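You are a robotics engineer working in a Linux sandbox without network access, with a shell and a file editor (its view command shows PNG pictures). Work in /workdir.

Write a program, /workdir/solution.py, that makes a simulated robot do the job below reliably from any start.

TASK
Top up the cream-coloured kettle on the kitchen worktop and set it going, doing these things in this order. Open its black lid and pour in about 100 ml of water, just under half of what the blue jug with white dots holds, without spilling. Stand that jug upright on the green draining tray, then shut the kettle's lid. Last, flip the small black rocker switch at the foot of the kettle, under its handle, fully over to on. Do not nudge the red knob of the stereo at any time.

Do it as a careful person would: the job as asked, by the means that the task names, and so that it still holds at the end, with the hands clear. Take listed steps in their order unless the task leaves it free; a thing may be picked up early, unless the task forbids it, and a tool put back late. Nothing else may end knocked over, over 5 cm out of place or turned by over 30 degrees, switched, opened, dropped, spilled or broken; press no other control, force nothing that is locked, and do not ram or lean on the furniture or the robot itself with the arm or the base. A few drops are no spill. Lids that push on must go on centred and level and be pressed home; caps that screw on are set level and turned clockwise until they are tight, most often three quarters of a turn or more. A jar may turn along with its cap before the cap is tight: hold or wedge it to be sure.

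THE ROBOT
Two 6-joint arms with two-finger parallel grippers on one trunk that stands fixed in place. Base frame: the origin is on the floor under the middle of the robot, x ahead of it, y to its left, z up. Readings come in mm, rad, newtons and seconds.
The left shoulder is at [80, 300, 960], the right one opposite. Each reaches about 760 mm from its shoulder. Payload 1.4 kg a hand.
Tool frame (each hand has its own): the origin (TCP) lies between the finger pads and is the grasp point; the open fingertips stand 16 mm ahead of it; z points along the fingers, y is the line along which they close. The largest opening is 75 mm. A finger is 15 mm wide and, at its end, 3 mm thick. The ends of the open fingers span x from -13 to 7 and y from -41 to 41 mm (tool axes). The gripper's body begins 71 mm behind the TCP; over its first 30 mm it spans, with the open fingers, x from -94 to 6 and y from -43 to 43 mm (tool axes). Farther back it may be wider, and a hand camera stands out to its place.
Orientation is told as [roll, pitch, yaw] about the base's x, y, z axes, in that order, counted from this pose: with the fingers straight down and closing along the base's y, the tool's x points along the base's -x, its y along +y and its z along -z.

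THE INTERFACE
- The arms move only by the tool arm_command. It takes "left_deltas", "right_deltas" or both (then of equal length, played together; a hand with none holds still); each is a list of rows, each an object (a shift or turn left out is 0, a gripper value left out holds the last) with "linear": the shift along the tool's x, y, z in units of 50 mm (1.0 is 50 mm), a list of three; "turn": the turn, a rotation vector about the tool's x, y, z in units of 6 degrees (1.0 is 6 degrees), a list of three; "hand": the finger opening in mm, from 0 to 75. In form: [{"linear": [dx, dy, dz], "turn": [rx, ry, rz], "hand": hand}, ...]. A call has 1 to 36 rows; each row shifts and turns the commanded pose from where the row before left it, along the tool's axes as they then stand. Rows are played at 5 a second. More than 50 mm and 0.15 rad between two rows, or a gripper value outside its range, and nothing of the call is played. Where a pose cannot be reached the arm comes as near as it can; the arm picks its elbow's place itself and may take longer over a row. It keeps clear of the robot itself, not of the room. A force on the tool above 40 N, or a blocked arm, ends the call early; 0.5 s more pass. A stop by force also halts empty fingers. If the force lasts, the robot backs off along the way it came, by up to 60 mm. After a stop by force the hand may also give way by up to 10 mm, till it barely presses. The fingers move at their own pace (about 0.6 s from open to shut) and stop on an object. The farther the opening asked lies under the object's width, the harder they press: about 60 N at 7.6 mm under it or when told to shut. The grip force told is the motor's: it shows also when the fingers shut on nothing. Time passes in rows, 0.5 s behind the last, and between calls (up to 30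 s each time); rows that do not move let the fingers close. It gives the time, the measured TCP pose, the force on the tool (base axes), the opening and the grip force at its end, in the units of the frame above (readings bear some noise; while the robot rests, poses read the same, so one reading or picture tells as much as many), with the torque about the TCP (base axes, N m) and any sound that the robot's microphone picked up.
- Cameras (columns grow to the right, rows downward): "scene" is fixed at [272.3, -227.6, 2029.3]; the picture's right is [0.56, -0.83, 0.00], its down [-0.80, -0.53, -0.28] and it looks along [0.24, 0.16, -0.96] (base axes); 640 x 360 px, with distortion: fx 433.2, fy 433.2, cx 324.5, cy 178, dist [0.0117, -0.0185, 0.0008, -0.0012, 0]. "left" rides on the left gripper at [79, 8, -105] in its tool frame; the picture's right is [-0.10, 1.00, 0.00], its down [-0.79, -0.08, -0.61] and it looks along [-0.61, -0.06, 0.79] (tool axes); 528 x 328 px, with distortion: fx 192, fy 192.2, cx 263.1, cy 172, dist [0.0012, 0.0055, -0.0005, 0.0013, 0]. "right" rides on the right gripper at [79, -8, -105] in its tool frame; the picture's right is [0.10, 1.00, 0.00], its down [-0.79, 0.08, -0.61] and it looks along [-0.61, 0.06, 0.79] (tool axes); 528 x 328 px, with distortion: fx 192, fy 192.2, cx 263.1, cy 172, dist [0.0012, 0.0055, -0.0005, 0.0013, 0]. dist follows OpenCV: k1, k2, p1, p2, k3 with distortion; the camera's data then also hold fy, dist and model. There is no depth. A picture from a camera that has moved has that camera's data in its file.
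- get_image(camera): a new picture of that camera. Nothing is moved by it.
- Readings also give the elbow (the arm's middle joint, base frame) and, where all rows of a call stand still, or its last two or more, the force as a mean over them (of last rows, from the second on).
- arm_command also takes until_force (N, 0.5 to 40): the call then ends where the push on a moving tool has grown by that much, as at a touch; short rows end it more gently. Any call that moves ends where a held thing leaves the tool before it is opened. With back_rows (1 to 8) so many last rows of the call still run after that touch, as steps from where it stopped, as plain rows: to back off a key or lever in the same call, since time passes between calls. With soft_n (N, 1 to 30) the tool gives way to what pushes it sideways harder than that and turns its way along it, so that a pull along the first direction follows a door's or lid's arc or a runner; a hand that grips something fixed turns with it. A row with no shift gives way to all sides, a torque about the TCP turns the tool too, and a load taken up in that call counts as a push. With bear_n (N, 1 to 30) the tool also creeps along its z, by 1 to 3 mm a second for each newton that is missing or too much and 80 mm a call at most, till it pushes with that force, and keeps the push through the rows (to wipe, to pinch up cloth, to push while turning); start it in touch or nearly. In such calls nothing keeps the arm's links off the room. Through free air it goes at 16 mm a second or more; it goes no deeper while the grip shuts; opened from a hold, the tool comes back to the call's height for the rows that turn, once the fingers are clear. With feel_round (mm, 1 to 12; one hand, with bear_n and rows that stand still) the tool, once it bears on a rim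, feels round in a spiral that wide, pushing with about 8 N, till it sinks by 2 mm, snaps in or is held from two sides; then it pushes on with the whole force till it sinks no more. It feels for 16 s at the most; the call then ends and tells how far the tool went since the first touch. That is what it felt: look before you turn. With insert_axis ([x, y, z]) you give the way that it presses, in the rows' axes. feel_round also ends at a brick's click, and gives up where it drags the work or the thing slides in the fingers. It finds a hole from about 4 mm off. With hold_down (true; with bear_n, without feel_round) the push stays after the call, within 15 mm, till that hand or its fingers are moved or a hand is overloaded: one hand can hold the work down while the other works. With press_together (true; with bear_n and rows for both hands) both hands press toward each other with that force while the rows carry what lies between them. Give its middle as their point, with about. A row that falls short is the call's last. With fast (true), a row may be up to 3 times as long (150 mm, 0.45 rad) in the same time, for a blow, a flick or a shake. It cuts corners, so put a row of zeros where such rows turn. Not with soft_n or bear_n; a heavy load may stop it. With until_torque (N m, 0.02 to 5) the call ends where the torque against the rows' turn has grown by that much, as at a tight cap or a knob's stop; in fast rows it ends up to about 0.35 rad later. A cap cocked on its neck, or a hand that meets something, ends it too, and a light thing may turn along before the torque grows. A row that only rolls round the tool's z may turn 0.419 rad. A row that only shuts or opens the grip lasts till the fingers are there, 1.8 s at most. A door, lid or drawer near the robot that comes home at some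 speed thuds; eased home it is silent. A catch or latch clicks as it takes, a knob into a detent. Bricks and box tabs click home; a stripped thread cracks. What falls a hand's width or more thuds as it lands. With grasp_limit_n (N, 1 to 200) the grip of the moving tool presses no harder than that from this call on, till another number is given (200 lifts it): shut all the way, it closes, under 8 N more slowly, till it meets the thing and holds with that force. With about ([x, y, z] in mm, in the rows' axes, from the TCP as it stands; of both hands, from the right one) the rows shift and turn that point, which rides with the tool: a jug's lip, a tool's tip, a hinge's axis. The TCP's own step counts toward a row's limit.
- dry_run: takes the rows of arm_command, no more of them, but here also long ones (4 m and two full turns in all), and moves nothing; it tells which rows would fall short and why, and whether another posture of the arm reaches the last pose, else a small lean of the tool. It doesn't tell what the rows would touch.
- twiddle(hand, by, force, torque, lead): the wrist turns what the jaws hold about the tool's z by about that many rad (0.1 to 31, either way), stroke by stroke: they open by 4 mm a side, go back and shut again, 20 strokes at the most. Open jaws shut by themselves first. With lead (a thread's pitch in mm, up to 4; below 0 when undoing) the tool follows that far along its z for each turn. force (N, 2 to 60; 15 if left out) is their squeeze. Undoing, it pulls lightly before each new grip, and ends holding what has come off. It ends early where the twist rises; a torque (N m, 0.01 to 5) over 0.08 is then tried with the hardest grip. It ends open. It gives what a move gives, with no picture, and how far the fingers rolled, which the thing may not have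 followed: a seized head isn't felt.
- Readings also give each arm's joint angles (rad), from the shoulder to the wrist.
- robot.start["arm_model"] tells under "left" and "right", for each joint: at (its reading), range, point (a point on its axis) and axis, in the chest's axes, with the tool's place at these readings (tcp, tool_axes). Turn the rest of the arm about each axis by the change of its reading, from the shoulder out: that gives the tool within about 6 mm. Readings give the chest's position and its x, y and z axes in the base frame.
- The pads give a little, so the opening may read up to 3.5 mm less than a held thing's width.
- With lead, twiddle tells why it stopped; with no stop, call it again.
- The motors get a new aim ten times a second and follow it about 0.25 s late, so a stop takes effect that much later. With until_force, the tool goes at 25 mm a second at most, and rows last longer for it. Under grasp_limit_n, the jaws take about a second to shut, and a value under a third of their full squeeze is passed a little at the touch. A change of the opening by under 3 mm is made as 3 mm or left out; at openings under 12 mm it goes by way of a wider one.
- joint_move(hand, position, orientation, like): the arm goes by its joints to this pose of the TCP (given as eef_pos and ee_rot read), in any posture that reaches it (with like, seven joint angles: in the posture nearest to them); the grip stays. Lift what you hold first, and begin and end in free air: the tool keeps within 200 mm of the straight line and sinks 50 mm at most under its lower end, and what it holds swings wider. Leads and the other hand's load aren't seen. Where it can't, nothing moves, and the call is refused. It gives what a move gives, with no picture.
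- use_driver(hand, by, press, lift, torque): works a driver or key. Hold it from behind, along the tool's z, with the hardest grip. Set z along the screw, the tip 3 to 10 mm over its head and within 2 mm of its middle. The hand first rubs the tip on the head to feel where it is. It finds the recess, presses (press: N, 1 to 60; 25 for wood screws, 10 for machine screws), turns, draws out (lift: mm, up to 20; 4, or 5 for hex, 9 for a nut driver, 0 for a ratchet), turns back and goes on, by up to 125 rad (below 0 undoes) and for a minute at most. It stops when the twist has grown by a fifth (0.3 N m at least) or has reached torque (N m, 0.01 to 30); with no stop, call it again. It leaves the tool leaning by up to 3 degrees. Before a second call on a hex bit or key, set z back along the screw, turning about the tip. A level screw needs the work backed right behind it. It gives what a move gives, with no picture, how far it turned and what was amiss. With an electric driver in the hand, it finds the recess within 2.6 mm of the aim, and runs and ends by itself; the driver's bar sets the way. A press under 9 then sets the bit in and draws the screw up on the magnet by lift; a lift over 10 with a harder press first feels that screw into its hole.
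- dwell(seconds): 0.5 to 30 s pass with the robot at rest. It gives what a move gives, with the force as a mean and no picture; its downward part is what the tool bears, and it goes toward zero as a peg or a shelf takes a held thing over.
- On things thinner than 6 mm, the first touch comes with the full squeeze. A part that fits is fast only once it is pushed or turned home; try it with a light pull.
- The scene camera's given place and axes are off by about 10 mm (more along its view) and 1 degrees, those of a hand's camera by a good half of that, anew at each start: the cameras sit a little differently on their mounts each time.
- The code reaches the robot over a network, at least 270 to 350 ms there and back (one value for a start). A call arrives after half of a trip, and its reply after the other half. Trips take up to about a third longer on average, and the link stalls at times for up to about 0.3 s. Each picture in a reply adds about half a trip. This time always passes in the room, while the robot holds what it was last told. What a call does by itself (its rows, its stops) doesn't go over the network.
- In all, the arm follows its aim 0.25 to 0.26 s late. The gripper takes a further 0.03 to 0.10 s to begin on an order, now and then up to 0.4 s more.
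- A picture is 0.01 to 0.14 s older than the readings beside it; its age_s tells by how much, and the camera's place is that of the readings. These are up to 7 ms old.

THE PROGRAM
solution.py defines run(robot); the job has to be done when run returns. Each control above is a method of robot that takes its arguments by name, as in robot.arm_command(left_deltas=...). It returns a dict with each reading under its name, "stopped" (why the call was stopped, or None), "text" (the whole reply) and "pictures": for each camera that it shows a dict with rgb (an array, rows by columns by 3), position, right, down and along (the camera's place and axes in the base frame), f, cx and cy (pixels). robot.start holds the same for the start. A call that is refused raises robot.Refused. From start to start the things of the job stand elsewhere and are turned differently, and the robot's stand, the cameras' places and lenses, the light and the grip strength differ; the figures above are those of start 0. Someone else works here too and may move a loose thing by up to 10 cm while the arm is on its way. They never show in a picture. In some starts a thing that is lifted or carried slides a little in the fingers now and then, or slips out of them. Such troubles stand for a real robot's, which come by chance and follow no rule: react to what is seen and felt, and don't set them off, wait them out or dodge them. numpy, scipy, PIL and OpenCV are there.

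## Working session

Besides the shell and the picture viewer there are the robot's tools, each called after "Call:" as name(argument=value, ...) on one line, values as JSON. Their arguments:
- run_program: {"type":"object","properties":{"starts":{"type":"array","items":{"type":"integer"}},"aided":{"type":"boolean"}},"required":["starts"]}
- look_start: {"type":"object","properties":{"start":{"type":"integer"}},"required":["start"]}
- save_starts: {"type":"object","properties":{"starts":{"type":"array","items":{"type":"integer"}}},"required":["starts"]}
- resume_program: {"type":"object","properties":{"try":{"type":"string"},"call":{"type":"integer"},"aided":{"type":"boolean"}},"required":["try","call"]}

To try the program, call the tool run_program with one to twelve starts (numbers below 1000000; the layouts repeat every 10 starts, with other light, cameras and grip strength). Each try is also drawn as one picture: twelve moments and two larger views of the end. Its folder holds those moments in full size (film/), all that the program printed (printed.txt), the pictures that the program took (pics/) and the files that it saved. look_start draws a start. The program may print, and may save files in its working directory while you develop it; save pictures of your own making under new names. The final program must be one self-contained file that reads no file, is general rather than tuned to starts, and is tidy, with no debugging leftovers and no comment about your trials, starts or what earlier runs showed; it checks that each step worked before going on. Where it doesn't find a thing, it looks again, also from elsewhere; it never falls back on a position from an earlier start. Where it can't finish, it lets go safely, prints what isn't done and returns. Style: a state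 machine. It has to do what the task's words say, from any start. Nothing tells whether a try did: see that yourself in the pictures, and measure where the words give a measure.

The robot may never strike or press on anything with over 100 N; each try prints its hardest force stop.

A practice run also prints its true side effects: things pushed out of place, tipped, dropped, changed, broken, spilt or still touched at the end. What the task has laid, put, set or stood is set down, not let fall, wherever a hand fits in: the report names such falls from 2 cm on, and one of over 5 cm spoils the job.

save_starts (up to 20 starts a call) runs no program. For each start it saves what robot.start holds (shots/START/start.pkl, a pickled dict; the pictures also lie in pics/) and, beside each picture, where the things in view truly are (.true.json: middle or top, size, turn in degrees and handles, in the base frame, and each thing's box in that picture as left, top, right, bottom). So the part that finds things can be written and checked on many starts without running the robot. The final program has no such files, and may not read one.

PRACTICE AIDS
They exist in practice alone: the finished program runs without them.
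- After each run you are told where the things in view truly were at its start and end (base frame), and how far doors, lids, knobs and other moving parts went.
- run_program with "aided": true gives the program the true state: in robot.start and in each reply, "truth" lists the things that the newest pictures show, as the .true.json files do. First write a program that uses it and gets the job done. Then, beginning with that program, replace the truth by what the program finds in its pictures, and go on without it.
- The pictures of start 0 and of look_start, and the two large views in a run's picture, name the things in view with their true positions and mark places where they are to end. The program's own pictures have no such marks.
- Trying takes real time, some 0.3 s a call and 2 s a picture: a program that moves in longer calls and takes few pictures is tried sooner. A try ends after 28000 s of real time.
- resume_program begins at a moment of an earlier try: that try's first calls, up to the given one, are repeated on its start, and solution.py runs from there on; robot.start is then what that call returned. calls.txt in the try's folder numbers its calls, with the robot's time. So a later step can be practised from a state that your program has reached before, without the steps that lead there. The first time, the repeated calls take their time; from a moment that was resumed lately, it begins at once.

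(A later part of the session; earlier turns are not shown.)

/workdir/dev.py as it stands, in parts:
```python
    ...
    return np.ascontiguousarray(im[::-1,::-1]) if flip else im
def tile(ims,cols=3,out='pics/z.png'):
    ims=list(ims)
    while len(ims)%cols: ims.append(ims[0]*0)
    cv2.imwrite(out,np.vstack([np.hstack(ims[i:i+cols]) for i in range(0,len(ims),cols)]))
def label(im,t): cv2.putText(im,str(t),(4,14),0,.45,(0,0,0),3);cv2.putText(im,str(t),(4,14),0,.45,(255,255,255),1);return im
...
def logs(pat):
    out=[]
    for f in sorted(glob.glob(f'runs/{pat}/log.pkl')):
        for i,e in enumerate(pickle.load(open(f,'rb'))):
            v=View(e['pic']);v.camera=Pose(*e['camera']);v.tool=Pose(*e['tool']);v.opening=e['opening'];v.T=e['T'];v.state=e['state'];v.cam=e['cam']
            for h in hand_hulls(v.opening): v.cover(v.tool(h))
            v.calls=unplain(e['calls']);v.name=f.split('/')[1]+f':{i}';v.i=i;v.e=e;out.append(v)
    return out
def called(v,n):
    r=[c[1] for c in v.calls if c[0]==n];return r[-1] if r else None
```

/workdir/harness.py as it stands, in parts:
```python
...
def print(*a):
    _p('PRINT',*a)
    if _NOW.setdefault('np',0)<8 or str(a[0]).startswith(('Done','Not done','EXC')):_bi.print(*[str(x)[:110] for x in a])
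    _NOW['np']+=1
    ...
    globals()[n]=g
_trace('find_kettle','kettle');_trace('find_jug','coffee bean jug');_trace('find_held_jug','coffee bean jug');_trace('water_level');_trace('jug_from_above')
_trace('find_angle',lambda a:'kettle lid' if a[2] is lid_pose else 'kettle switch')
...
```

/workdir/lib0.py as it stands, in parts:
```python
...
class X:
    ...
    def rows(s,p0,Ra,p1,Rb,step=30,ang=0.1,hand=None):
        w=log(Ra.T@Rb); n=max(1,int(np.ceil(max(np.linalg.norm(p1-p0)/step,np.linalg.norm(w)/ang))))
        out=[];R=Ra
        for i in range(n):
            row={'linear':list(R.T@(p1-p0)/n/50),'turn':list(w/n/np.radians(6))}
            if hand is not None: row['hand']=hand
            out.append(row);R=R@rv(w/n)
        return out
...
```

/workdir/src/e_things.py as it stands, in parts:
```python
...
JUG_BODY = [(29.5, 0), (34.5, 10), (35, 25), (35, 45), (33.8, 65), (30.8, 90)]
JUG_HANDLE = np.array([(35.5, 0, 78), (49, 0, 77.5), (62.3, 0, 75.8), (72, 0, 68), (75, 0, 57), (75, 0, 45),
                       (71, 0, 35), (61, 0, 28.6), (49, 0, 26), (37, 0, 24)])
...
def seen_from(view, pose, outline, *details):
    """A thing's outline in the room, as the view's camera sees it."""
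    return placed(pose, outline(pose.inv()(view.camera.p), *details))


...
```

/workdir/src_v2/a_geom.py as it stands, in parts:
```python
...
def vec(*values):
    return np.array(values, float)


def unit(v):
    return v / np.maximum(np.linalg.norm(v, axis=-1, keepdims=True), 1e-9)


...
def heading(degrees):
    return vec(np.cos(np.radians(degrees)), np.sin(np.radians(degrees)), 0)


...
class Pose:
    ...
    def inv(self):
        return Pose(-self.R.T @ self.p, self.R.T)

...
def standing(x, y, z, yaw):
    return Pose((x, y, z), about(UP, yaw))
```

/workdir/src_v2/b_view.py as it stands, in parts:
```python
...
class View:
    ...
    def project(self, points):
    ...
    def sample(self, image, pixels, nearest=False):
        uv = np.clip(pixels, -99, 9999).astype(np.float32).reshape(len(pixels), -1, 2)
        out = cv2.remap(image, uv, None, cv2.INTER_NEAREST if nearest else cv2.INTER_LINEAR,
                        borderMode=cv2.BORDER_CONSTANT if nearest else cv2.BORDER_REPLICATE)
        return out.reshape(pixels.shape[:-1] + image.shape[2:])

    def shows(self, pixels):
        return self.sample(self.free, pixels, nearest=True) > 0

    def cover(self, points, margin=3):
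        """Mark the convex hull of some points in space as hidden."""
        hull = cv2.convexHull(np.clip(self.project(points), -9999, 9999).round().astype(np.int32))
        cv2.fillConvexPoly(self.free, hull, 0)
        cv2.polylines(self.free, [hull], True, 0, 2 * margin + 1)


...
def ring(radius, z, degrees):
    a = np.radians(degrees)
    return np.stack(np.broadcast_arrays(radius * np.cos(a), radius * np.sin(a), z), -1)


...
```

Call:
run_program(starts=[0,10,11,2], aided=true)

```text
start 0: the program ran to its end; ended at 365 s after 227 calls; force stops 0; side effects: none; picture: runs/023_start0/film.png
truly, at the start (base frame, mm): kettle lid middle [611.0, 117.0, 1045.0], turned to -0.0 degrees (shut 0.0, open 82.0); coffee bean jug middle [676.0, -60.0, 875.0], turned 180.0 degrees; kettle middle [610.0, 89.0, 944.0], turned -90.0 degrees; draining tray middle [685.0, -338.0, 842.0], turned -58.0 degrees; kettle switch middle [513.0, 65.0, 868.0], turned to -0.0 degrees (shut 0.0, open 14.0); stereo power knob middle [727.0, 255.0, 1020.0], turned to 0.0 degrees (shut 0.0, open 70.0); honey jar middle [560.0, 380.0, 883.0], turned -120.0 degrees; honey jar lid middle [560.0, 380.0, 936.0], turned -120.0 degrees; far kitchen drawer middle [657.0, -360.0, 725.0], slid to 0.0 (shut 0.0, open 343.0); low crate middle [585.0, 470.0, 915.0], turned -90.0 degrees; kettle base middle [610.0, 120.0, 841.0], turned -90.0 degrees; cream tub middle [610.0, 540.0, 897.0], turned -140.0 degrees; cream tub cap middle [610.0, 540.0, 957.0], turned -140.0 degrees; near kitchen drawer middle [657.0, 480.0, 725.0], slid to 0.0 (shut 0.0, open 343.0); near cassette flap middle [731.0, 225.0, 911.0], turned to -0.0 degrees (shut 0.0, open 38.0)
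truly, at the end (base frame, mm): kettle lid middle [611.0, 117.0, 1045.0], turned to -0.0 degrees (shut 0.0, open 82.0); coffee bean jug middle [517.0, -83.0, 875.0], turned 173.0 degrees; kettle middle [610.0, 89.0, 944.0], turned -90.0 degrees; draining tray middle [685.0, -338.0, 842.0], turned -58.0 degrees; kettle switch middle [513.0, 65.0, 868.0], turned to -0.0 degrees (shut 0.0, open 14.0); stereo power knob middle [727.0, 255.0, 1020.0], turned to 0.0 degrees (shut 0.0, open 70.0); kettle base middle [610.0, 120.0, 841.0], turned -90.0 degrees; middle kitchen drawer middle [657.0, 60.0, 725.0], slid to 0.0 (shut 0.0, open 343.0); far cassette flap middle [731.0, 95.0, 911.0], turned to -0.0 degrees (shut 0.0, open 38.0); stereo tuning knob middle [727.0, 65.0, 1020.0], turned to 0.0 degrees (shut 0.0, open 270.0); stereo volume knob middle [727.0, 160.0, 1020.0], turned to 0.0 degrees (shut 0.0, open 240.0); far kitchen drawer middle [657.0, -360.0, 725.0], slid to 0.0 (shut 0.0, open 343.0); near cassette flap middle [731.0, 225.0, 911.0], turned to -0.0 degrees (shut 0.0, open 38.0)
truly, parts that move: kettle lid turns from 0 (shut) to 82 (open) degrees: -0 at the start, -0 to -0 on the way, -0 at the end; kettle switch turns from 0 (shut) to 14 (open) degrees: -0 at the start, -0 to -0 on the way, -0 at the end; stereo power knob turns from 0 (shut) to 70 (open) degrees: 0 at the start, 0 to 0 on the way, 0 at the end; far kitchen drawer slides from 0 (shut) to 343 (open) mm: 0 at the start, 0 to 0 on the way, 0 at the end; near kitchen drawer slides from 0 (shut) to 343 (open) mm: 0 at the start, 0 to 0 on the way, 0 at the end; near cassette flap turns from 0 (shut) to 38 (open) degrees: -0 at the start, -0 to -0 on the way, -0 at the end; stereo volume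 knob turns from 0 (shut) to 240 (open) degrees: 0 at the start, 0 to 0 on the way, 0 at the end; stereo tuning knob turns from 0 (shut) to 270 (open) degrees: 0 at the start, 0 to 0 on the way, 0 at the end

start 10: the program ran to its end; ended at 360 s after 229 calls; force stops 0; side effects: none; picture: runs/023_start10/film.png
truly, at the start (base frame, mm): kettle lid middle [611.0, 117.0, 1045.0], turned to -0.0 degrees (shut 0.0, open 82.0); coffee bean jug middle [676.0, -60.0, 875.0], turned 180.0 degrees; kettle middle [610.0, 89.0, 944.0], turned -90.0 degrees; draining tray middle [685.0, -338.0, 842.0], turned -58.0 degrees; kettle switch middle [513.0, 65.0, 868.0], turned to -0.0 degrees (shut 0.0, open 14.0); stereo power knob middle [727.0, 255.0, 1020.0], turned to 0.0 degrees (shut 0.0, open 70.0); honey jar middle [560.0, 380.0, 883.0], turned -120.0 degrees; honey jar lid middle [560.0, 380.0, 936.0], turned -120.0 degrees; far kitchen drawer middle [657.0, -360.0, 725.0], slid to 0.0 (shut 0.0, open 343.0); low crate middle [585.0, 470.0, 915.0], turned -90.0 degrees; kettle base middle [610.0, 120.0, 841.0], turned -90.0 degrees; cream tub middle [610.0, 540.0, 897.0], turned -140.0 degrees; cream tub cap middle [610.0, 540.0, 957.0], turned -140.0 degrees; near kitchen drawer middle [657.0, 480.0, 725.0], slid to 0.0 (shut 0.0, open 343.0); near cassette flap middle [731.0, 225.0, 911.0], turned to -0.0 degrees (shut 0.0, open 38.0)
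truly, at the end (base frame, mm): kettle lid middle [611.0, 117.0, 1045.0], turned to -0.0 degrees (shut 0.0, open 82.0); coffee bean jug middle [525.0, -82.0, 875.0], turned 178.0 degrees; kettle middle [610.0, 89.0, 944.0], turned -90.0 degrees; draining tray middle [685.0, -338.0, 842.0], turned -58.0 degrees; kettle switch middle [513.0, 65.0, 868.0], turned to -0.0 degrees (shut 0.0, open 14.0); stereo power knob middle [727.0, 255.0, 1020.0], turned to 0.0 degrees (shut 0.0, open 70.0); kettle base middle [610.0, 120.0, 841.0], turned -90.0 degrees; middle kitchen drawer middle [657.0, 60.0, 725.0], slid to 0.0 (shut 0.0, open 343.0); far cassette flap middle [731.0, 95.0, 911.0], turned to -0.0 degrees (shut 0.0, open 38.0); stereo tuning knob middle [727.0, 65.0, 1020.0], turned to 0.0 degrees (shut 0.0, open 270.0); far kitchen drawer middle [657.0, -360.0, 725.0], slid to 0.0 (shut 0.0, open 343.0); stereo volume knob middle [727.0, 160.0, 1020.0], turned to 0.0 degrees (shut 0.0, open 240.0); near cassette flap middle [731.0, 225.0, 911.0], turned to -0.0 degrees (shut 0.0, open 38.0)
truly, parts that move: kettle lid turns from 0 (shut) to 82 (open) degrees: -0 at the start, -0 to -0 on the way, -0 at the end; kettle switch turns from 0 (shut) to 14 (open) degrees: -0 at the start, -0 to -0 on the way, -0 at the end; stereo power knob turns from 0 (shut) to 70 (open) degrees: 0 at the start, 0 to 0 on the way, 0 at the end; far kitchen drawer slides from 0 (shut) to 343 (open) mm: 0 at the start, 0 to 0 on the way, 0 at the end; near kitchen drawer slides from 0 (shut) to 343 (open) mm: 0 at the start, 0 to 0 on the way, 0 at the end; near cassette flap turns from 0 (shut) to 38 (open) degrees: -0 at the start, -0 to -0 on the way, -0 at the end; stereo volume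 knob turns from 0 (shut) to 240 (open) degrees: 0 at the start, 0 to 0 on the way, 0 at the end; stereo tuning knob turns from 0 (shut) to 270 (open) degrees: 0 at the start, 0 to 0 on the way, 0 at the end

start 11: the program ran to its end; ended at 371 s after 223 calls; force stops 0; side effects: spilled 6 ml or g; something was spilt; picture: runs/023_start11/film.png
truly, at the start (base frame, mm): kettle lid middle [611.0, 217.0, 1045.0], turned to -0.0 degrees (shut 0.0, open 82.0); coffee bean jug middle [676.0, 40.0, 875.0], turned 180.0 degrees; kettle middle [610.0, 189.0, 944.0], turned -90.0 degrees; draining tray middle [705.0, -217.0, 842.0], turned 106.0 degrees; kettle switch middle [513.0, 165.0, 868.0], turned to -0.0 degrees (shut 0.0, open 14.0); stereo power knob middle [727.0, 355.0, 1020.0], turned to 0.0 degrees (shut 0.0, open 70.0); kettle base middle [610.0, 220.0, 841.0], turned -90.0 degrees; honey jar middle [560.0, 480.0, 883.0], turned -120.0 degrees; honey jar lid middle [560.0, 480.0, 936.0], turned -120.0 degrees; far kitchen drawer middle [657.0, -260.0, 725.0], slid to 0.0 (shut 0.0, open 343.0); low crate middle [585.0, 570.0, 915.0], turned -90.0 degrees; near cassette flap middle [731.0, 325.0, 911.0], turned to -0.0 degrees (shut 0.0, open 38.0); middle kitchen drawer middle [657.0, 160.0, 725.0], slid to 0.0 (shut 0.0, open 343.0); far cassette flap middle [731.0, 195.0, 911.0], turned to -0.0 degrees (shut 0.0, open 38.0); stereo volume knob middle [727.0, 260.0, 1020.0], turned to 0.0 degrees (shut 0.0, open 240.0); stereo tuning knob middle [727.0, 165.0, 1020.0], turned to 0.0 degrees (shut 0.0, open 270.0)
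truly, at the end (base frame, mm): kettle lid middle [611.0, 217.0, 1045.0], turned to -0.0 degrees (shut 0.0, open 82.0); coffee bean jug middle [521.0, 22.0, 875.0], turned 179.0 degrees; kettle middle [610.0, 189.0, 944.0], turned -90.0 degrees; draining tray middle [705.0, -217.0, 842.0], turned 106.0 degrees; kettle switch middle [513.0, 165.0, 868.0], turned to -0.0 degrees (shut 0.0, open 14.0); stereo power knob middle [727.0, 355.0, 1020.0], turned to 0.0 degrees (shut 0.0, open 70.0); kettle base middle [610.0, 220.0, 841.0], turned -90.0 degrees; middle kitchen drawer middle [657.0, 160.0, 725.0], slid to 0.0 (shut 0.0, open 343.0); far cassette flap middle [731.0, 195.0, 911.0], turned to -0.0 degrees (shut 0.0, open 38.0); stereo tuning knob middle [727.0, 165.0, 1020.0], turned to 0.0 degrees (shut 0.0, open 270.0); stereo volume knob middle [727.0, 260.0, 1020.0], turned to 0.0 degrees (shut 0.0, open 240.0); far kitchen drawer middle [657.0, -260.0, 725.0], slid to 0.0 (shut 0.0, open 343.0); near cassette flap middle [731.0, 325.0, 911.0], turned to -0.0 degrees (shut 0.0, open 38.0)
truly, parts that move: kettle lid turns from 0 (shut) to 82 (open) degrees: -0 at the start, -0 to -0 on the way, -0 at the end; kettle switch turns from 0 (shut) to 14 (open) degrees: -0 at the start, -0 to -0 on the way, -0 at the end; stereo power knob turns from 0 (shut) to 70 (open) degrees: 0 at the start, 0 to 0 on the way, 0 at the end; far kitchen drawer slides from 0 (shut) to 343 (open) mm: 0 at the start, 0 to 0 on the way, 0 at the end; near cassette flap turns from 0 (shut) to 38 (open) degrees: -0 at the start, -0 to -0 on the way, -0 at the end; middle kitchen drawer slides from 0 (shut) to 343 (open) mm: 0 at the start, 0 to 0 on the way, 0 at the end; far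 cassette flap turns from 0 (shut) to 38 (open) degrees: -0 at the start, -0 to -0 on the way, -0 at the end; stereo volume knob turns from 0 (shut) to 240 (open) degrees: 0 at the start, 0 to 0 on the way, 0 at the end

start 2: the program ran to its end; ended at 358 s after 221 calls; force stops 0; side effects: spilled 6 ml or g; something was spilt; picture: runs/023_start2/film.png
truly, at the start (base frame, mm): kettle lid middle [611.0, 217.0, 1045.0], turned to -0.0 degrees (shut 0.0, open 82.0); coffee bean jug middle [676.0, 40.0, 875.0], turned 180.0 degrees; kettle middle [610.0, 189.0, 944.0], turned -90.0 degrees; draining tray middle [622.0, -278.0, 842.0], turned -22.0 degrees; kettle switch middle [513.0, 165.0, 868.0], turned to -0.0 degrees (shut 0.0, open 14.0); stereo power knob middle [727.0, 355.0, 1020.0], turned to 0.0 degrees (shut 0.0, open 70.0); kettle base middle [610.0, 220.0, 841.0], turned -90.0 degrees; honey jar middle [560.0, 480.0, 883.0], turned -120.0 degrees; honey jar lid middle [560.0, 480.0, 936.0], turned -120.0 degrees; far kitchen drawer middle [657.0, -260.0, 725.0], slid to 0.0 (shut 0.0, open 343.0); low crate middle [585.0, 570.0, 915.0], turned -90.0 degrees; middle kitchen drawer middle [657.0, 160.0, 725.0], slid to 0.0 (shut 0.0, open 343.0); near cassette flap middle [731.0, 325.0, 911.0], turned to -0.0 degrees (shut 0.0, open 38.0); far cassette flap middle [731.0, 195.0, 911.0], turned to -0.0 degrees (shut 0.0, open 38.0); stereo volume knob middle [727.0, 260.0, 1020.0], turned to 0.0 degrees (shut 0.0, open 240.0); stereo tuning knob middle [727.0, 165.0, 1020.0], turned to 0.0 degrees (shut 0.0, open 270.0)
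truly, at the end (base frame, mm): kettle lid middle [611.0, 217.0, 1045.0], turned to -0.0 degrees (shut 0.0, open 82.0); coffee bean jug middle [526.0, 36.0, 875.0], turned 165.0 degrees; kettle middle [610.0, 189.0, 944.0], turned -90.0 degrees; draining tray middle [622.0, -278.0, 842.0], turned -22.0 degrees; kettle switch middle [513.0, 165.0, 868.0], turned to -0.0 degrees (shut 0.0, open 14.0); stereo power knob middle [727.0, 355.0, 1020.0], turned to 0.0 degrees (shut 0.0, open 70.0); kettle base middle [610.0, 220.0, 841.0], turned -90.0 degrees; middle kitchen drawer middle [657.0, 160.0, 725.0], slid to 0.0 (shut 0.0, open 343.0); far cassette flap middle [731.0, 195.0, 911.0], turned to -0.0 degrees (shut 0.0, open 38.0); stereo tuning knob middle [727.0, 165.0, 1020.0], turned to 0.0 degrees (shut 0.0, open 270.0); stereo volume knob middle [727.0, 260.0, 1020.0], turned to 0.0 degrees (shut 0.0, open 240.0); near cassette flap middle [731.0, 325.0, 911.0], turned to -0.0 degrees (shut 0.0, open 38.0); far kitchen drawer middle [657.0, -260.0, 725.0], slid to 0.0 (shut 0.0, open 343.0); honey jar middle [560.0, 480.0, 883.0], turned -120.0 degrees; honey jar lid middle [560.0, 480.0, 936.0], turned -120.0 degrees
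truly, parts that move: kettle lid turns from 0 (shut) to 82 (open) degrees: -0 at the start, -0 to -0 on the way, -0 at the end; kettle switch turns from 0 (shut) to 14 (open) degrees: -0 at the start, -0 to -0 on the way, -0 at the end; stereo power knob turns from 0 (shut) to 70 (open) degrees: 0 at the start, 0 to 0 on the way, 0 at the end; far kitchen drawer slides from 0 (shut) to 343 (open) mm: 0 at the start, 0 to 0 on the way, 0 at the end; middle kitchen drawer slides from 0 (shut) to 343 (open) mm: 0 at the start, 0 to 0 on the way, 0 at the end; near cassette flap turns from 0 (shut) to 38 (open) degrees: -0 at the start, -0 to -0 on the way, -0 at the end; far cassette flap turns from 0 (shut) to 38 (open) degrees: -0 at the start, -0 to -0 on the way, -0 at the end; stereo volume knob turns from 0 (shut) to 240 (open) degrees: 0 at the start, 0 to 0 on the way, 0 at the end
```

```bash
cd /workdir; for s in 0 10 11 2; do grep -hE "RES|OFF" runs/023_start$s/log.txt | sed "s/$/ s$s/" | cut -c1-120; done | sort -t'(' -k2 -V
```

```text
OFF [ 1.7 -0.9  0.4] s11
OFF [-0.8 -2.8  8.6] s2
OFF [-0.8 -3.8  7. ] s10
OFF [-0.9 -3.4  7. ] s0
RES (10, 4, 43) open 10.8 tool in jug [68.3  1.8 44.8] 0.63 [1, 1, 1, 15] s0
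RES (10, 4, 51) open 11.1 tool in jug [69.4 -0.  49.3] 0.58 [0, 0, 22] s2
RES (10, 4, 59) open 11.5 tool in jug [72.9 -0.1 57.4] 0.77 [0, 0, 18] s11
RES (10, 4, 67) open 11.6 tool in jug [70.1  1.5 67.5] 0.79 [1, 15] s10
RES (10, 12, 43) open 9.9 tool in jug [60.7  1.7 43.6] 0.67 [1, 0, 0, 18] s10
RES (10, 12, 51) open 10.5 tool in jug [53.3  0.3 52.1] 0.62 [18] s0
RES (10, 12, 59) open 11.2 tool in jug [60.2  1.4 60.7] 0.79 [3, 18] s10
RES (10, 12, 67) open 11.2 tool in jug [60.3  0.2 67. ] 0.72 [7, 14] s2
RES (10, 19, 43) open 9.5 tool in jug [52.  2. 42.] 0.61 [1, 1, 8] s2
RES (10, 19, 51) open 10.0 tool in jug [48.   0.1 51.5] 0.64 [9] s2
RES (10, 19, 59) open 11.2 tool in jug [53.   0.  60.8] 0.73 [3, 19] s0
RES (10, 19, 67) open 11.2 tool in jug [55.2 -0.1 66.2] 0.76 [0, 9] s11
RES (18, 4, 43) open 10.8 tool in jug [68.4  1.9 44.2] 0.75 [1, 1, 3, 11] s10
RES (18, 4, 51) open 11.2 tool in jug [69.2  1.8 51.9] 0.72 [0, 0, 1, 22] s11
RES (18, 4, 59) open 11.2 tool in jug [67.5  1.7 59.8] 0.81 [0, 0, 23] s2
RES (18, 4, 67) open 11.6 tool in jug [69.2  1.7 66.4] 0.79 [0, 14] s10
RES (18, 12, 43) open 9.8 tool in jug [62.6  1.6 41.2] 0.67 [1, 1, 1, 4] s0
RES (18, 12, 51) open 10.4 tool in jug [49.2  1.4 52.6] 0.72 [24] s2
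RES (18, 12, 59) open 10.9 tool in jug [62.8  0.  59.2] 0.76 [0, 23] s11
RES (18, 12, 67) open 11.2 tool in jug [59.8 -0.1 65.2] 0.78 [6, 14] s0
RES (18, 19, 43) open 9.4 tool in jug [56.7  0.3 42.9] 0.65 [0, 10] s0
RES (18, 19, 51) open 10.2 tool in jug [54.6  1.7 51.1] 0.80 [1, 19] s11
RES (18, 19, 59) open 10.8 tool in jug [55.3  1.2 59.6] 0.84 [1, 18] s10
RES (18, 19, 67) open 11.3 tool in jug [53.9  1.3 68. ] 0.84 [2, 17] s10
RES (26, 4, 43) open 11.2 tool in jug [70.5  0.2 46.7] 0.83 [12] s2
RES (26, 4, 51) open 11.2 tool in jug [70.8 -0.2 49.3] 0.80 [0, 5, 9] s0
RES (26, 4, 59) open 11.3 tool in jug [69.   1.6 58.5] 0.89 [1, 11] s10
RES (26, 4, 67) open 11.8 tool in jug [70.2  1.6 66.2] 0.89 [1, 1, 13] s10
RES (26, 12, 43) open 9.9 tool in jug [60.5 -0.2 42.4] 0.84 [1, 1, 1, 2] s10
RES (26, 12, 51) open 10.3 tool in jug [60.7  1.5 52.5] 0.80 [0, 0, 21] s11
RES (26, 12, 59) open 10.8 tool in jug [56.6 -0.1 58.7] 0.80 [11] s0
RES (26, 12, 67) open 11.2 tool in jug [61.6 -0.  66.4] 0.85 [1, 21] s11
RES (26, 19, 43) open 9.4 tool in jug [54.6  1.5 44.6] 0.82 [0, 7, 7, 7] s2
RES (26, 19, 51) open 10.2 tool in jug [53.2  1.5 51.5] 0.89 [2, 16] s11
RES (26, 19, 59) open 10.8 tool in jug [51.4  0.1 58.2] 0.84 [12] s10
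RES (26, 19, 67) open 11.2 tool in jug [54.3  1.2 67.6] 0.83 [1, 14] s10
RES (35, 4, 43) open 11.2 tool in jug [68.7  1.6 46.7] 0.86 [15] s11
RES (35, 4, 51) open 11.5 tool in jug [70.3 -0.3 53. ] 0.83 [11] s0
RES (35, 4, 59) open 11.4 tool in jug [71.6 -0.2 59.1] 0.83 [0, 0, 0, 17] s2
RES (35, 4, 67) open 11.7 tool in jug [69.9  0.1 66.2] 0.87 [0, 0, 1, 17] s11
RES (35, 12, 43) open 10.1 tool in jug [61.  -0.4 43.1] 0.82 [0, 1, 4, 10] s0
RES (35, 12, 51) open 10.2 tool in jug [63.8  1.3 51.9] 0.88 [0, 0, 0, 24] s2
RES (35, 12, 59) open 10.8 tool in jug [62.8 -0.1 59.8] 0.88 [1, 18] s0
RES (35, 12, 67) open 11.4 tool in jug [62.   0.1 67.8] 0.87 [13] s2
RES (35, 19, 43) open 9.1 tool in jug [55.  -0.1 42.3] 0.83 [0, 0, 1, 11] s0
RES (35, 19, 51) open 9.6 tool in jug [55.9  0.1 48.5] 0.80 [0, 0, 14] s11
RES (35, 19, 59) open 10.5 tool in jug [50.6  0.1 60.1] 0.70 [13] s2
RES (35, 19, 67) open 11.1 tool in jug [55.2  1.4 66.9] 0.83 [0, 23] s11
```

```bash
cd /workdir && cat > t30.py <<'P'
from dev import *
import re
from scipy.optimize import differential_evolution
D=[]
for s,Fm in((0,60),(10,60),(11,60),(2,59)):
    for l in open(f'runs/023_start{s}/log.txt'):
        m=re.match(r'RES \((\d+), (\d+), (\d+)\) open (\S+) tool in jug \[(.*?)\] (\S+) \[(.*)\]',l)
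        if not m:continue
        dip,dep,h,o=map(float,m.groups()[:4]);p=np.array(m[5].split(),float);out=list(map(int,m[7].split(',')))
        r,z=(p[0],p[2]) if out[0]<4 else (75-dep-1.5,h)
        r,z=.5*(r+75-dep-1.5),.5*(z+h)
        n=sum(t<=3 for t in out);F=[130,60,36,22,13,7]
        D.append((dip,r,z,o,F[n+1],F[n],dep,h))
for dip,dep,h,o,n in((3,13,57,11.2,0),(3,20,57,10.8,0),(3,13,47,10.5,2),(3,20,47,10.1,0),(3,2,50,11.5,0),(3,20,72,11.2,1),(12,18,68,11.2,1)):
    F=[130,60,35,20,13];D.append((dip,75-dep,h,o,F[n+1],F[n],dep,h))
D=np.array(D)
from scipy.interpolate import splprep,splev
def model(P,dip,r,z,full=False):
    a,b,s,x0,x1,k,r0,mu,rho,dr,dz,tap,zt,pw=P
    H=CL+[dr,dz]
    c,sn=np.cos(np.radians(dip))[:,None],np.sin(np.radians(dip))[:,None]
    dR,dZ=H[:,0]-r[:,None],H[:,1]-z[:,None]
    zt_=-c*dR-sn*dZ;xt=sn*dR-c*dZ
    out=np.sqrt(np.maximum((x0-s*(15-zt_)-xt)/np.hypot(1,s),0)**2+np.maximum(xt-x1,0)**2+np.maximum(zt_-zt,0)**2)
    rad=r0+tap*(H[:,1]-50)/25
    hgt=np.sqrt(np.maximum(rad**2-out**2,0))-10*(out>rad)+a*np.minimum(zt_,zt)+b*np.clip(xt,-40,6)
    res=[]
    for F in (60,30):
        lo,hi=hgt.max(1)-6,hgt.max(1)
        for _ in range(14):
            g=(lo+hi)/2;f=k*np.maximum(hgt-g[:,None],0)**pw;more=f.sum(1)>F;lo=np.where(more,g,lo);hi=np.where(more,hi,g)
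        f=f/f.sum(1,keepdims=True).clip(1e-9);cen=f@H
        arm=(f*np.sqrt(((H[None]-cen[:,None])**2).sum(2)+rho**2)).sum(1)
        res.append((2*g,3.2*(cen[:,0]-8)/(2*mu*arm+1e-6)))
    return res[0][0],res[1][1]
tck,u=splprep(JUG_HANDLE[:,[0,2]].T,s=1);CL=np.array(splev(np.linspace(0,1,60),tck)).T
def cost(P):
    o,F=model(P,*D[:,:3].T);e=np.maximum(np.log(D[:,4]/F),0)+np.maximum(np.log(F/D[:,5]),0)
    return np.sum(np.log1p(((o-D[:,3])/.2)**2))+np.sum(np.log1p((e/.15)**2))
B=[(0,.1),(-.05,.05),(0,1),(-16,-3),(0,9),(2,100),(5,8),(.1,1.5),(0,8),(-4,4),(-4,4),(-.6,.6),(8,18),(.5,1.5)]
for seed in range(2):
    R=differential_evolution(cost,B,seed=seed,maxiter=150,popsize=12,tol=1e-3,polish=False);print(R.fun,R.x)
    o,F=model(R.x,*D[:,:3].T);print('open rms',np.std(o-D[:,3]),'in class',np.mean((F>D[:,4]*.9)&(F<D[:,5]*1.1)))
    for dip in(14,38):
        print('dip',dip,'depth',np.arange(-4,21,3))
        for h in range(71,30,-4):
            dep=np.arange(-4,21,3.);print(h,model(R.x,dep*0+dip,75-dep,dep*0+h)[1].round())
P
time python3 t30.py
```

```text
45.28078438265089 [ 0.06  0.    0.99 -7.46  8.29 16.97  5.94  0.41  0.85 -3.99 -3.5   0.04  8.7   1.48]
open rms 0.14132572619888784 in class 0.7272727272727273
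dip 14 depth [-4 -1  2  5  8 11 14 17 20]
71 [141. 108.  78.  63.  61.  64.  64.  61.  59.]
67 [106.  71.  57.  53.  60.  64.  63.  61.  57.]
63 [76. 50. 45. 49. 62. 65. 63. 60. 56.]
59 [53. 37. 36. 41. 57. 64. 64. 61. 58.]
55 [39. 31. 29. 29. 36. 55. 65. 63. 61.]
51 [38. 30. 25. 23. 23. 28. 48. 64. 63.]
47 [42. 37. 30. 23. 19. 17. 20. 34. 62.]
43 [46. 51. 65. 50. 28. 18. 14. 14. 20.]
39 [53. 62. 74. 79. 73. 71. 35. 17. 12.]
35 [58. 68. 76. 81. 80. 78. 73. 60. 49.]
31 [64. 72. 78. 80. 80. 77. 74. 69. 65.]
dip 38 depth [-4 -1  2  5  8 11 14 17 20]
71 [117.  86.  52.  38.  36.  40.  47.  48.  47.]
67 [87. 51. 31. 27. 29. 38. 49. 48. 46.]
63 [58. 38. 29. 23. 23. 30. 46. 49. 46.]
59 [48. 40. 36. 24. 19. 21. 33. 49. 46.]
55 [50. 58. 69. 35. 19. 16. 20. 39. 48.]
51 [63. 75. 81. 78. 35. 16. 14. 21. 46.]
47 [75. 81. 85. 87. 79. 31. 13. 12. 23.]
43 [81. 85. 88. 89. 88. 64. 30. 11. 12.]
39 [85. 88. 90. 91. 89. 87. 75. 44. 10.]
35 [88. 90. 91. 89. 87. 84. 80. 76. 85.]
31 [90. 91. 89. 87. 84. 79. 75. 71. 65.]
45.7507313694701 [  0.06   0.01   0.92 -13.62   8.95  12.8    5.98   0.35   0.79  -3.58  -2.82   0.08   9.93   1.48]
open rms 0.13459961478544363 in class 0.6545454545454545
dip 14 depth [-4 -1  2  5  8 11 14 17 20]
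71 [124.  87.  68.  62.  62.  65.  66.  63.  60.]
67 [86. 62. 53. 54. 62. 66. 65. 62. 58.]
63 [59. 47. 43. 49. 64. 66. 65. 61. 57.]
59 [42. 35. 35. 45. 65. 66. 65. 60. 57.]
55 [32. 27. 27. 30. 43. 66. 65. 63. 58.]
51 [32. 27. 23. 21. 23. 31. 58. 64. 62.]
47 [39. 39. 29. 22. 18. 17. 21. 39. 64.]
43 [48. 67. 76. 56. 30. 18. 14. 14. 21.]
39 [57. 76. 83. 85. 81. 67. 50. 19. 12.]
35 [66. 79. 84. 87. 85. 81. 77. 73. 68.]
31 [72. 81. 86. 86. 84. 81. 76. 72. 67.]
dip 38 depth [-4 -1  2  5  8 11 14 17 20]
71 [100.  65.  40.  35.  35.  40.  47.  48.  46.]
67 [63. 36. 27. 26. 29. 39. 49. 47. 44.]
63 [41. 32. 25. 21. 22. 31. 48. 47. 44.]
59 [42. 43. 33. 21. 18. 21. 35. 48. 44.]
55 [56. 70. 74. 33. 17. 15. 20. 41. 45.]
51 [79. 85. 89. 84. 31. 15. 14. 21. 42.]
47 [86. 90. 93. 94. 81. 31. 14. 12. 22.]
43 [90. 94. 95. 96. 95. 70. 33. 12. 11.]
39 [ 94.  95.  97.  96.  93.  90.  87. 109. 124.]
35 [95. 97. 96. 93. 90. 87. 81. 77. 74.]
31 [97. 96. 93. 90. 86. 81. 76. 70. 65.]
real	2m0.631s
user	1m59.878s
sys	0m0.178s
```

```bash
cd /workdir && cat > t31.py <<'P'
from dev import *
A=np.arange(-180,180,1.5);Z=np.arange(0.5,90,1.)
rad=np.interp(Z,*np.array(JUG_BODY).T[::-1]);S=ring(rad[:,None],Z[:,None],A)
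N=ring(1,0,A)
acc=np.zeros(S.shape[:2]);w=acc+1e-6;n=0
for pat in('021_start[0-9]','021_start1?','023*','019*','020*'):
  for f in sorted(glob.glob('runs/'+pat)):
    for v in logs(f.split('/')[1]):
        r=called(v,'find_jug');t=v.T.get('coffee bean jug')
        if not r or r[1]<.6 or t['tilt']>1:continue
        c=vec(*t['centre'])-22.5*heading(t['yaw'])
        if np.linalg.norm(c[:2]-r[0].p[:2])>14:continue
        j=standing(*r[0].p,t['yaw']);eye=j.inv()(v.camera.p);d=np.linalg.norm(eye)
        px=v.project(j(S));cos=(unit(eye-S)*N).sum(-1)
        full=v.free.copy()
        for a,b in zip(JUG_HANDLE,JUG_HANDLE[1:]):
            if eye[0]>0: v.cover(j(np.array([a,b])[:,None]+6*np.vstack([np.eye(3),-np.eye(3)])).reshape(-1,3),1)
        ok=v.shows(px)&(cos>.35)
        b=v.sample(v.blue/(v.light**2+.05),px)
        if ok.sum()<500:continue
        b=b/np.percentile(b[ok],75);ww=ok*cos**2/d**3*1e7
        acc+=ww*b;w+=ww;n+=1
T=acc/w;np.save('/tmp/tex.npy',np.stack([T,w]));print(n)
im=cv2.cvtColor(cv2.resize(np.clip(255-T*200,0,255).astype(np.uint8)[::-1]*(w[::-1]>.01),None,fx=5.5,fy=6,interpolation=cv2.INTER_NEAREST),8)
for a in range(-180,180,30): cv2.putText(im,str(a),(int((a+180)/1.5*5.5),535),0,.4,(0,255,255))
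for z in range(10,90,10): cv2.putText(im,str(z),(0,540-z*6),0,.4,(0,255,255))
cv2.imwrite('pics/z.png',im)
P
python3 t31.py
```

```text
131
```

View /workdir/pics/z.png

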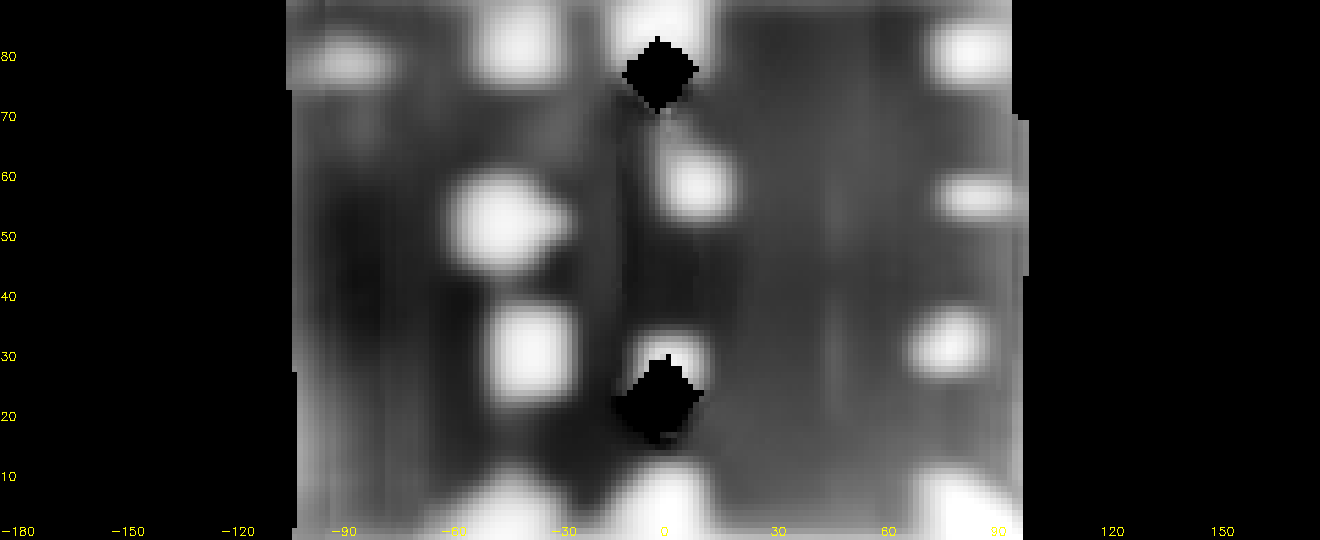

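```bash
cd /workdir && python3 - <<'P'
from dev import *
ims=[]
for s,i in((1,4),(2,4),(4,4),(7,20),(7,29),(6,8)):
    v=logs(f'021_start{s}')[i];im=np.ascontiguousarray((255*(v.rgb[::-1,::-1,::-1]/255.)**.75).astype(np.uint8))
    r=called(v,'find_jug');rows=seen_from(v,r[0],jug_outline)
    for u in v.project(rows[:,:3])[rows[:,10]>0]: cv2.circle(im,(int(527-u[0]),int(327-u[1])),1,(0,255,255),-1)
    ims.append(label(im,f'{s}:{i} {v.tool.p.round()} {r[1]:.2f}'))
tile(ims,2)
P
sed -n '/^== fetch_jug/,/TROUBLE/p' runs/021_start7/log.txt | head -30 | cut -c1-200
```

```text
== fetch_jug #64 t=132.3
    move r #66 [639.7 -52.9 936. ] err [-0.3 -1.4  7.7] [ 0.2 -0.6  0.4] trim [0. 0. 0.] lag 8 F [-0.4, -0.7, 0.4]
    move r #67 [639.7 -52.9 936. ] err [ 0.4 -0.7  1.6] [-0.1 -0.2  0.1] trim [ 0.2  1.1 -6.1] lag 8 F [-2.9, -0.8, 1.2]
  look13 right #68 t=138.2 at [639.5 -55.  938. ] flex [ 0.6  4.3 -3.5] open 40.0
   find_kettle (P([669.6 141.1 832.2] yaw -97.5 tilt 0.0), 0.26)  TRUE [654.7 119.2] z 846.0 yaw -95.0 tilt 0
   find_jug (P([743.6 -50.3 850.3] yaw -179.2 tilt 0.0), 0.67)  TRUE [748.5 -60. ] z 830.0 yaw 180.0 tilt 0
    move r #69 [658.6 -51.4 923.4] err [ 1.4 -1.6  5.3] [-0.5 -0.8 -0.6] trim [ 0.2  1.1 -5.8] lag 11 F [-9.7, -6.1, -0.3]
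    move r #70 [658.6 -51.4 923.4] err [ 1.3 -0.2  4.3] [ 0.3 -0.4 -0.1] trim [ -0.9   2.4 -10. ] lag 15 F [-5.6, -3.4, 0.7]
    move r #71 [658.6 -51.4 923.4] err [ 0.7 -0.6  0.2] [ 0.  -0.1 -0.3] trim [ -1.9   2.5 -13.5] lag 14 F [-11.6, -7.1, 0.2]
    move r #72 [681.6 -51.1 907.3] err [-0.2 -3.2  0.3] [-0.2  0.4 -0.6] trim [ -1.7   2.3 -12.5] lag 14 F [-11.7, -6.6, 0.9]
    move r #73 [681.6 -51.1 907.3] err [ 0.7 -2.9 -0.2] [-0.2  0.1 -0.5] trim [ -1.6   4.9 -12.7] lag 15 F [-3.2, -2.0, 1.2]
    move r #74 [681.6 -51.1 907.3] err [ 0.8 -2.5 -0.2] [-0.3  0.  -0.3] trim [ -2.2   7.2 -12.5] lag 16 F [-3.8, -3.5, 2.3]
   shut 10.6 52.3
    move r #76 [681.6 -51.1 949.3] err [ -0.5   5.4 -11.2] [0.2 0.3 1. ] trim [ -1.8   6.1 -10.6] lag 43 F [-4.8, -2.0, -4.0]
  look14 right #77 t=154.3 at [680.5 -44.8 939.1] flex [ 1.2  4.7 -2.7] open 10.6
   find_held_jug (P([740.5 -42.9 878.9] yaw -179.9 tilt 1.4), 0.81)  TRUE [744.5 -51.6] z 854.0 yaw -179.0 tilt 1
    move r #78 [564.3 -69.3 951.2] err [ 3.2  1.7 -2.2] [ 0.1 -0.4  0.2] trim [-0.4  1.5 -2.5] lag 36 F [5.9, 2.7, -2.5]
    move r #79 [544.3 -61.3 913.8] err [3.5 1.8 2.7] [ 0.2 -1.   0.5] trim [-0.4  1.2 -2.1] lag 31 F [4.8, 1.9, -1.1]
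  look15 right #80 t=160.8 at [547.1 -59.4 917.3] flex [ 1.2  4.3 -2.7] open 10.6
   find_held_jug (P([608.2 -53.1 860.1] yaw -175.4 tilt 1.2), 0.55)  TRUE [614.4 -61.6] z 836.0 yaw -174.0 tilt 1
    move r #81 [545.5 -61.2 899.4] err [ 6.2  3.5 18.7] [ 1.3 -2.8  0.3] trim [-0.4  1.2 -2.1] lag 16 F [0.2, 0.1, -0.3]
    move r #82 [545.5 -61.2 899.4] err [ 6.6  4.  17.6] [ 1.6 -3.  -0. ] trim [ -5.1  -1.5 -16.4] lag 4 F [-0.6, 0.1, 1.9]
    move r #83 [545.5 -61.2 899.4] err [ 6.2  4.1 17.2] [ 1.7 -2.8 -0.2] trim [-10.   -4.5 -24.1] lag 8 F [-0.4, -1.5, 0.2]
    move r #84 [545.5 -61.2 899.4] err [ 4.9  4.7 16.7] [ 1.2 -2.8 -0.2] trim [-14.4  -7.5 -24.1] lag 10 F [1.8, 1.4, -0.1]
    move r #85 [545.5 -61.2 899.4] err [ 1.9  0.9 12.7] [ 0.1 -2.6  0.2] trim [-17.7 -10.9 -24.2] lag 8 F [-0.4, 0.6, -0.6]
   TROUBLE the right hand does not get where it should
== fetch_jug #120 t=242.0
    move r #122 [ 670.7 -103.   935.7] err [1.2 4.  2.3] [-0.3 -0.5  0.1] trim [0. 0. 0.] lag 5 F [-2.0, 0.4, 1.6]
    move r #123 [ 670.7 -103.   935.7] err [1.5 0.1 1.3] [-0.1 -0.1 -0. ] trim [-0.9 -3.2 -1.8] lag 5 F [-3.1, 0.3, 1.3]
  look26 right #124 t=247.7 at [ 670.9 -101.1  937.4] flex [-0.8  4.2  0.6] open 39.7
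```

View /workdir/pics/z.png

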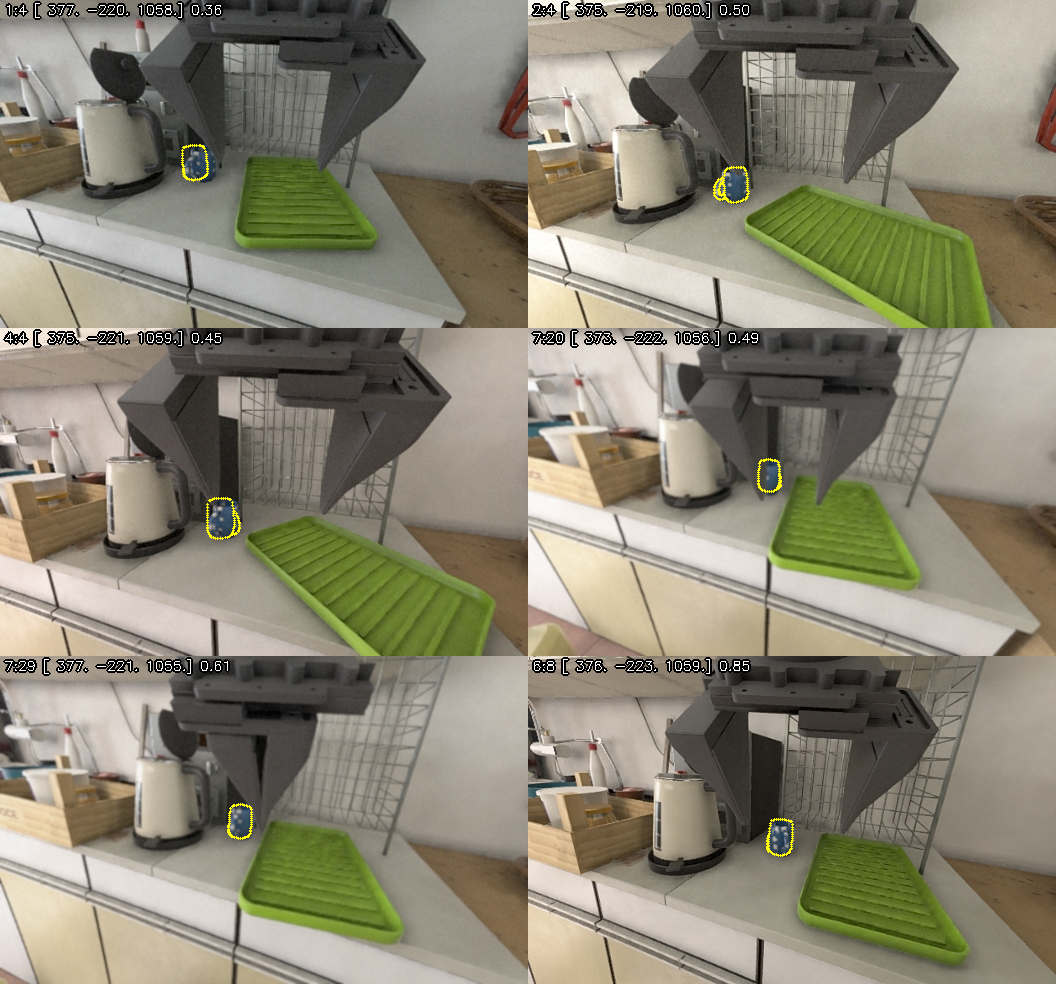

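```bash
cd /workdir && cat > t32.py <<'P'
from dev import *
for s in range(12):
    o=[]
    for v in logs(f'021_start{s}'):
        if v.cam!='right':continue
        for n,tn,off in(('find_kettle','kettle',31.3),('find_jug','coffee bean jug',22.5)):
            r=called(v,n);t=v.T.get(tn)
            if r and r[1]>.6 and t['tilt']<1 and len(o)<8:
                c=vec(*t['centre'])-off*heading(t['yaw']);c[2]=830
                o.append(f"{v.state[:2]}{n[5]} {' '.join('%d'%x for x in (r[0].p-c).round())}")
    print(s,' | '.join(o))
P
python3 t32.py; cat t27.py | head -60
```

```text
0 fik 7 8 4 | fij 6 3 8 | apj -3 4 14 | frk -3 1 15 | frj -5 -2 15 | frj -7 -3 15 | fek -3 4 15 | fej -5 2 15
1 fik 3 4 8 | fik 1 5 7 | fij 0 5 7 | apj -1 8 10 | frk 0 6 14 | frj -1 3 13 | frj -4 3 14 | fek -1 7 13
2 fik 5 -1 -2 | apj 0 1 2 | fik 3 0 0 | apj 0 1 2 | frk 5 3 -1 | frj 2 0 -1 | frj 1 -2 -1 | fek 4 10 -2
3 fik 3 2 2 | fij 6 2 3 | apj 0 2 6 | frk 7 -1 7 | frj 0 -2 7 | fej -2 3 6 | gaj 2 -2 5 | fik 0 0 5
4 fik 4 -4 -4 | apj 8 0 -2 | fek 6 6 -8 | fej 5 -2 -7 | fik 5 -4 -4 | apj 4 -1 -3 | frk 10 1 -7 | frj 8 -2 -7
5 fik 3 -2 -3 | fik 3 -10 -4 | fij 3 -8 -3 | apj 4 -4 -2 | fik 3 -2 -3 | fik 3 -6 -2 | fij 3 -4 -2 | apj 3 -4 -3
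6 fik 4 -1 -1 | fij 13 3 -4 | apj 17 5 -3 | fej 3 0 0 | fik 4 -1 0 | apj 13 5 -2 | fek 2 -2 1 | fej 3 0 -1
7 fik 19 25 -3 | fij 7 9 12 | apj -4 9 19 | fej -5 10 20 | fik 5 9 5 | fik 4 5 10 | fij 11 10 11 | apj 4 11 19
8 fik 2 5 13 | apj -3 6 17 | fik 3 4 11 | fik 0 6 9 | fij 8 9 5 | apj -2 5 17 | frk -1 1 21 | frj -2 -2 21
9 fik 3 1 2 | fik 4 -2 3 | fij 3 0 4 | apj 3 1 4 | fik 4 -1 1 | apj 9 6 2 | frk 3 3 3 | frj -2 1 2
10 fik 7 8 2 | fij 1 1 8 | apj -3 3 13 | frk -2 2 14 | frj -4 -2 14 | fek -2 4 14 | fej -6 3 14 | gaj -3 0 11
11 fik 0 3 7 | fij 5 7 3 | apj 0 6 13 | frk 0 6 13 | fek -2 12 11 | fej -6 5 13 | gaj -1 4 10 | fik 4 0 7
exec(open('t25.py').read().split('for model in')[0])
K=KK['left']
def fit(s,h):
    rows=[];y=[];w=[]
    for e in D:
        if e['s']==s and e['h']==h and not e['held']:
            J=jac(e)[0];rows+=list(J[3:]);y+=list(np.degrees(e['rot']));w+=[1/.4]*3
            if e['pos'] is not None:rows+=list(J[:3]);y+=list(e['pos']);w+=[1/2.5]*3
    A_,y,w=map(np.array,(rows,y,w));return np.linalg.solve((A_*w[:,None]**2).T@A_+np.eye(6)/25,(A_*w[:,None]**2).T@y)
for s in range(12):
    x=np.radians(fit(s,'left'));V=logs(f'021_start{s}');v=V[2];k=called(v,'find_kettle')[0]
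    read=View(v.e['pic']).camera@mounts(s)['left'][0].inv();flex=rotvec_of(read.R.T@v.tool.R);o=[]
    d0,_=start_of(s);K=Kinematics(d0,'left')
    home=K.forward(K.at+x)[0].p-K.tool.p
    t=v.T['kettle'];c=vec(*t['centre'])-31.3*heading(t['yaw']);kt=standing(c[0],c[1],830,t['yaw'])
    for a in(0,81):
        H=lid_pose(a)@Pose(KNOB+[0,-2,1.5],aim(85,10));r=k@H@flex_pose(flex).inv();q=K.solve(r)
        true=K.forward(q+x)[0];o.append(true.p-(kt@H).p)
    print(s,np.degrees(x).round(1),'home err',home.round(0),'shut',o[0].round(0),'open',o[1].round(0))
```

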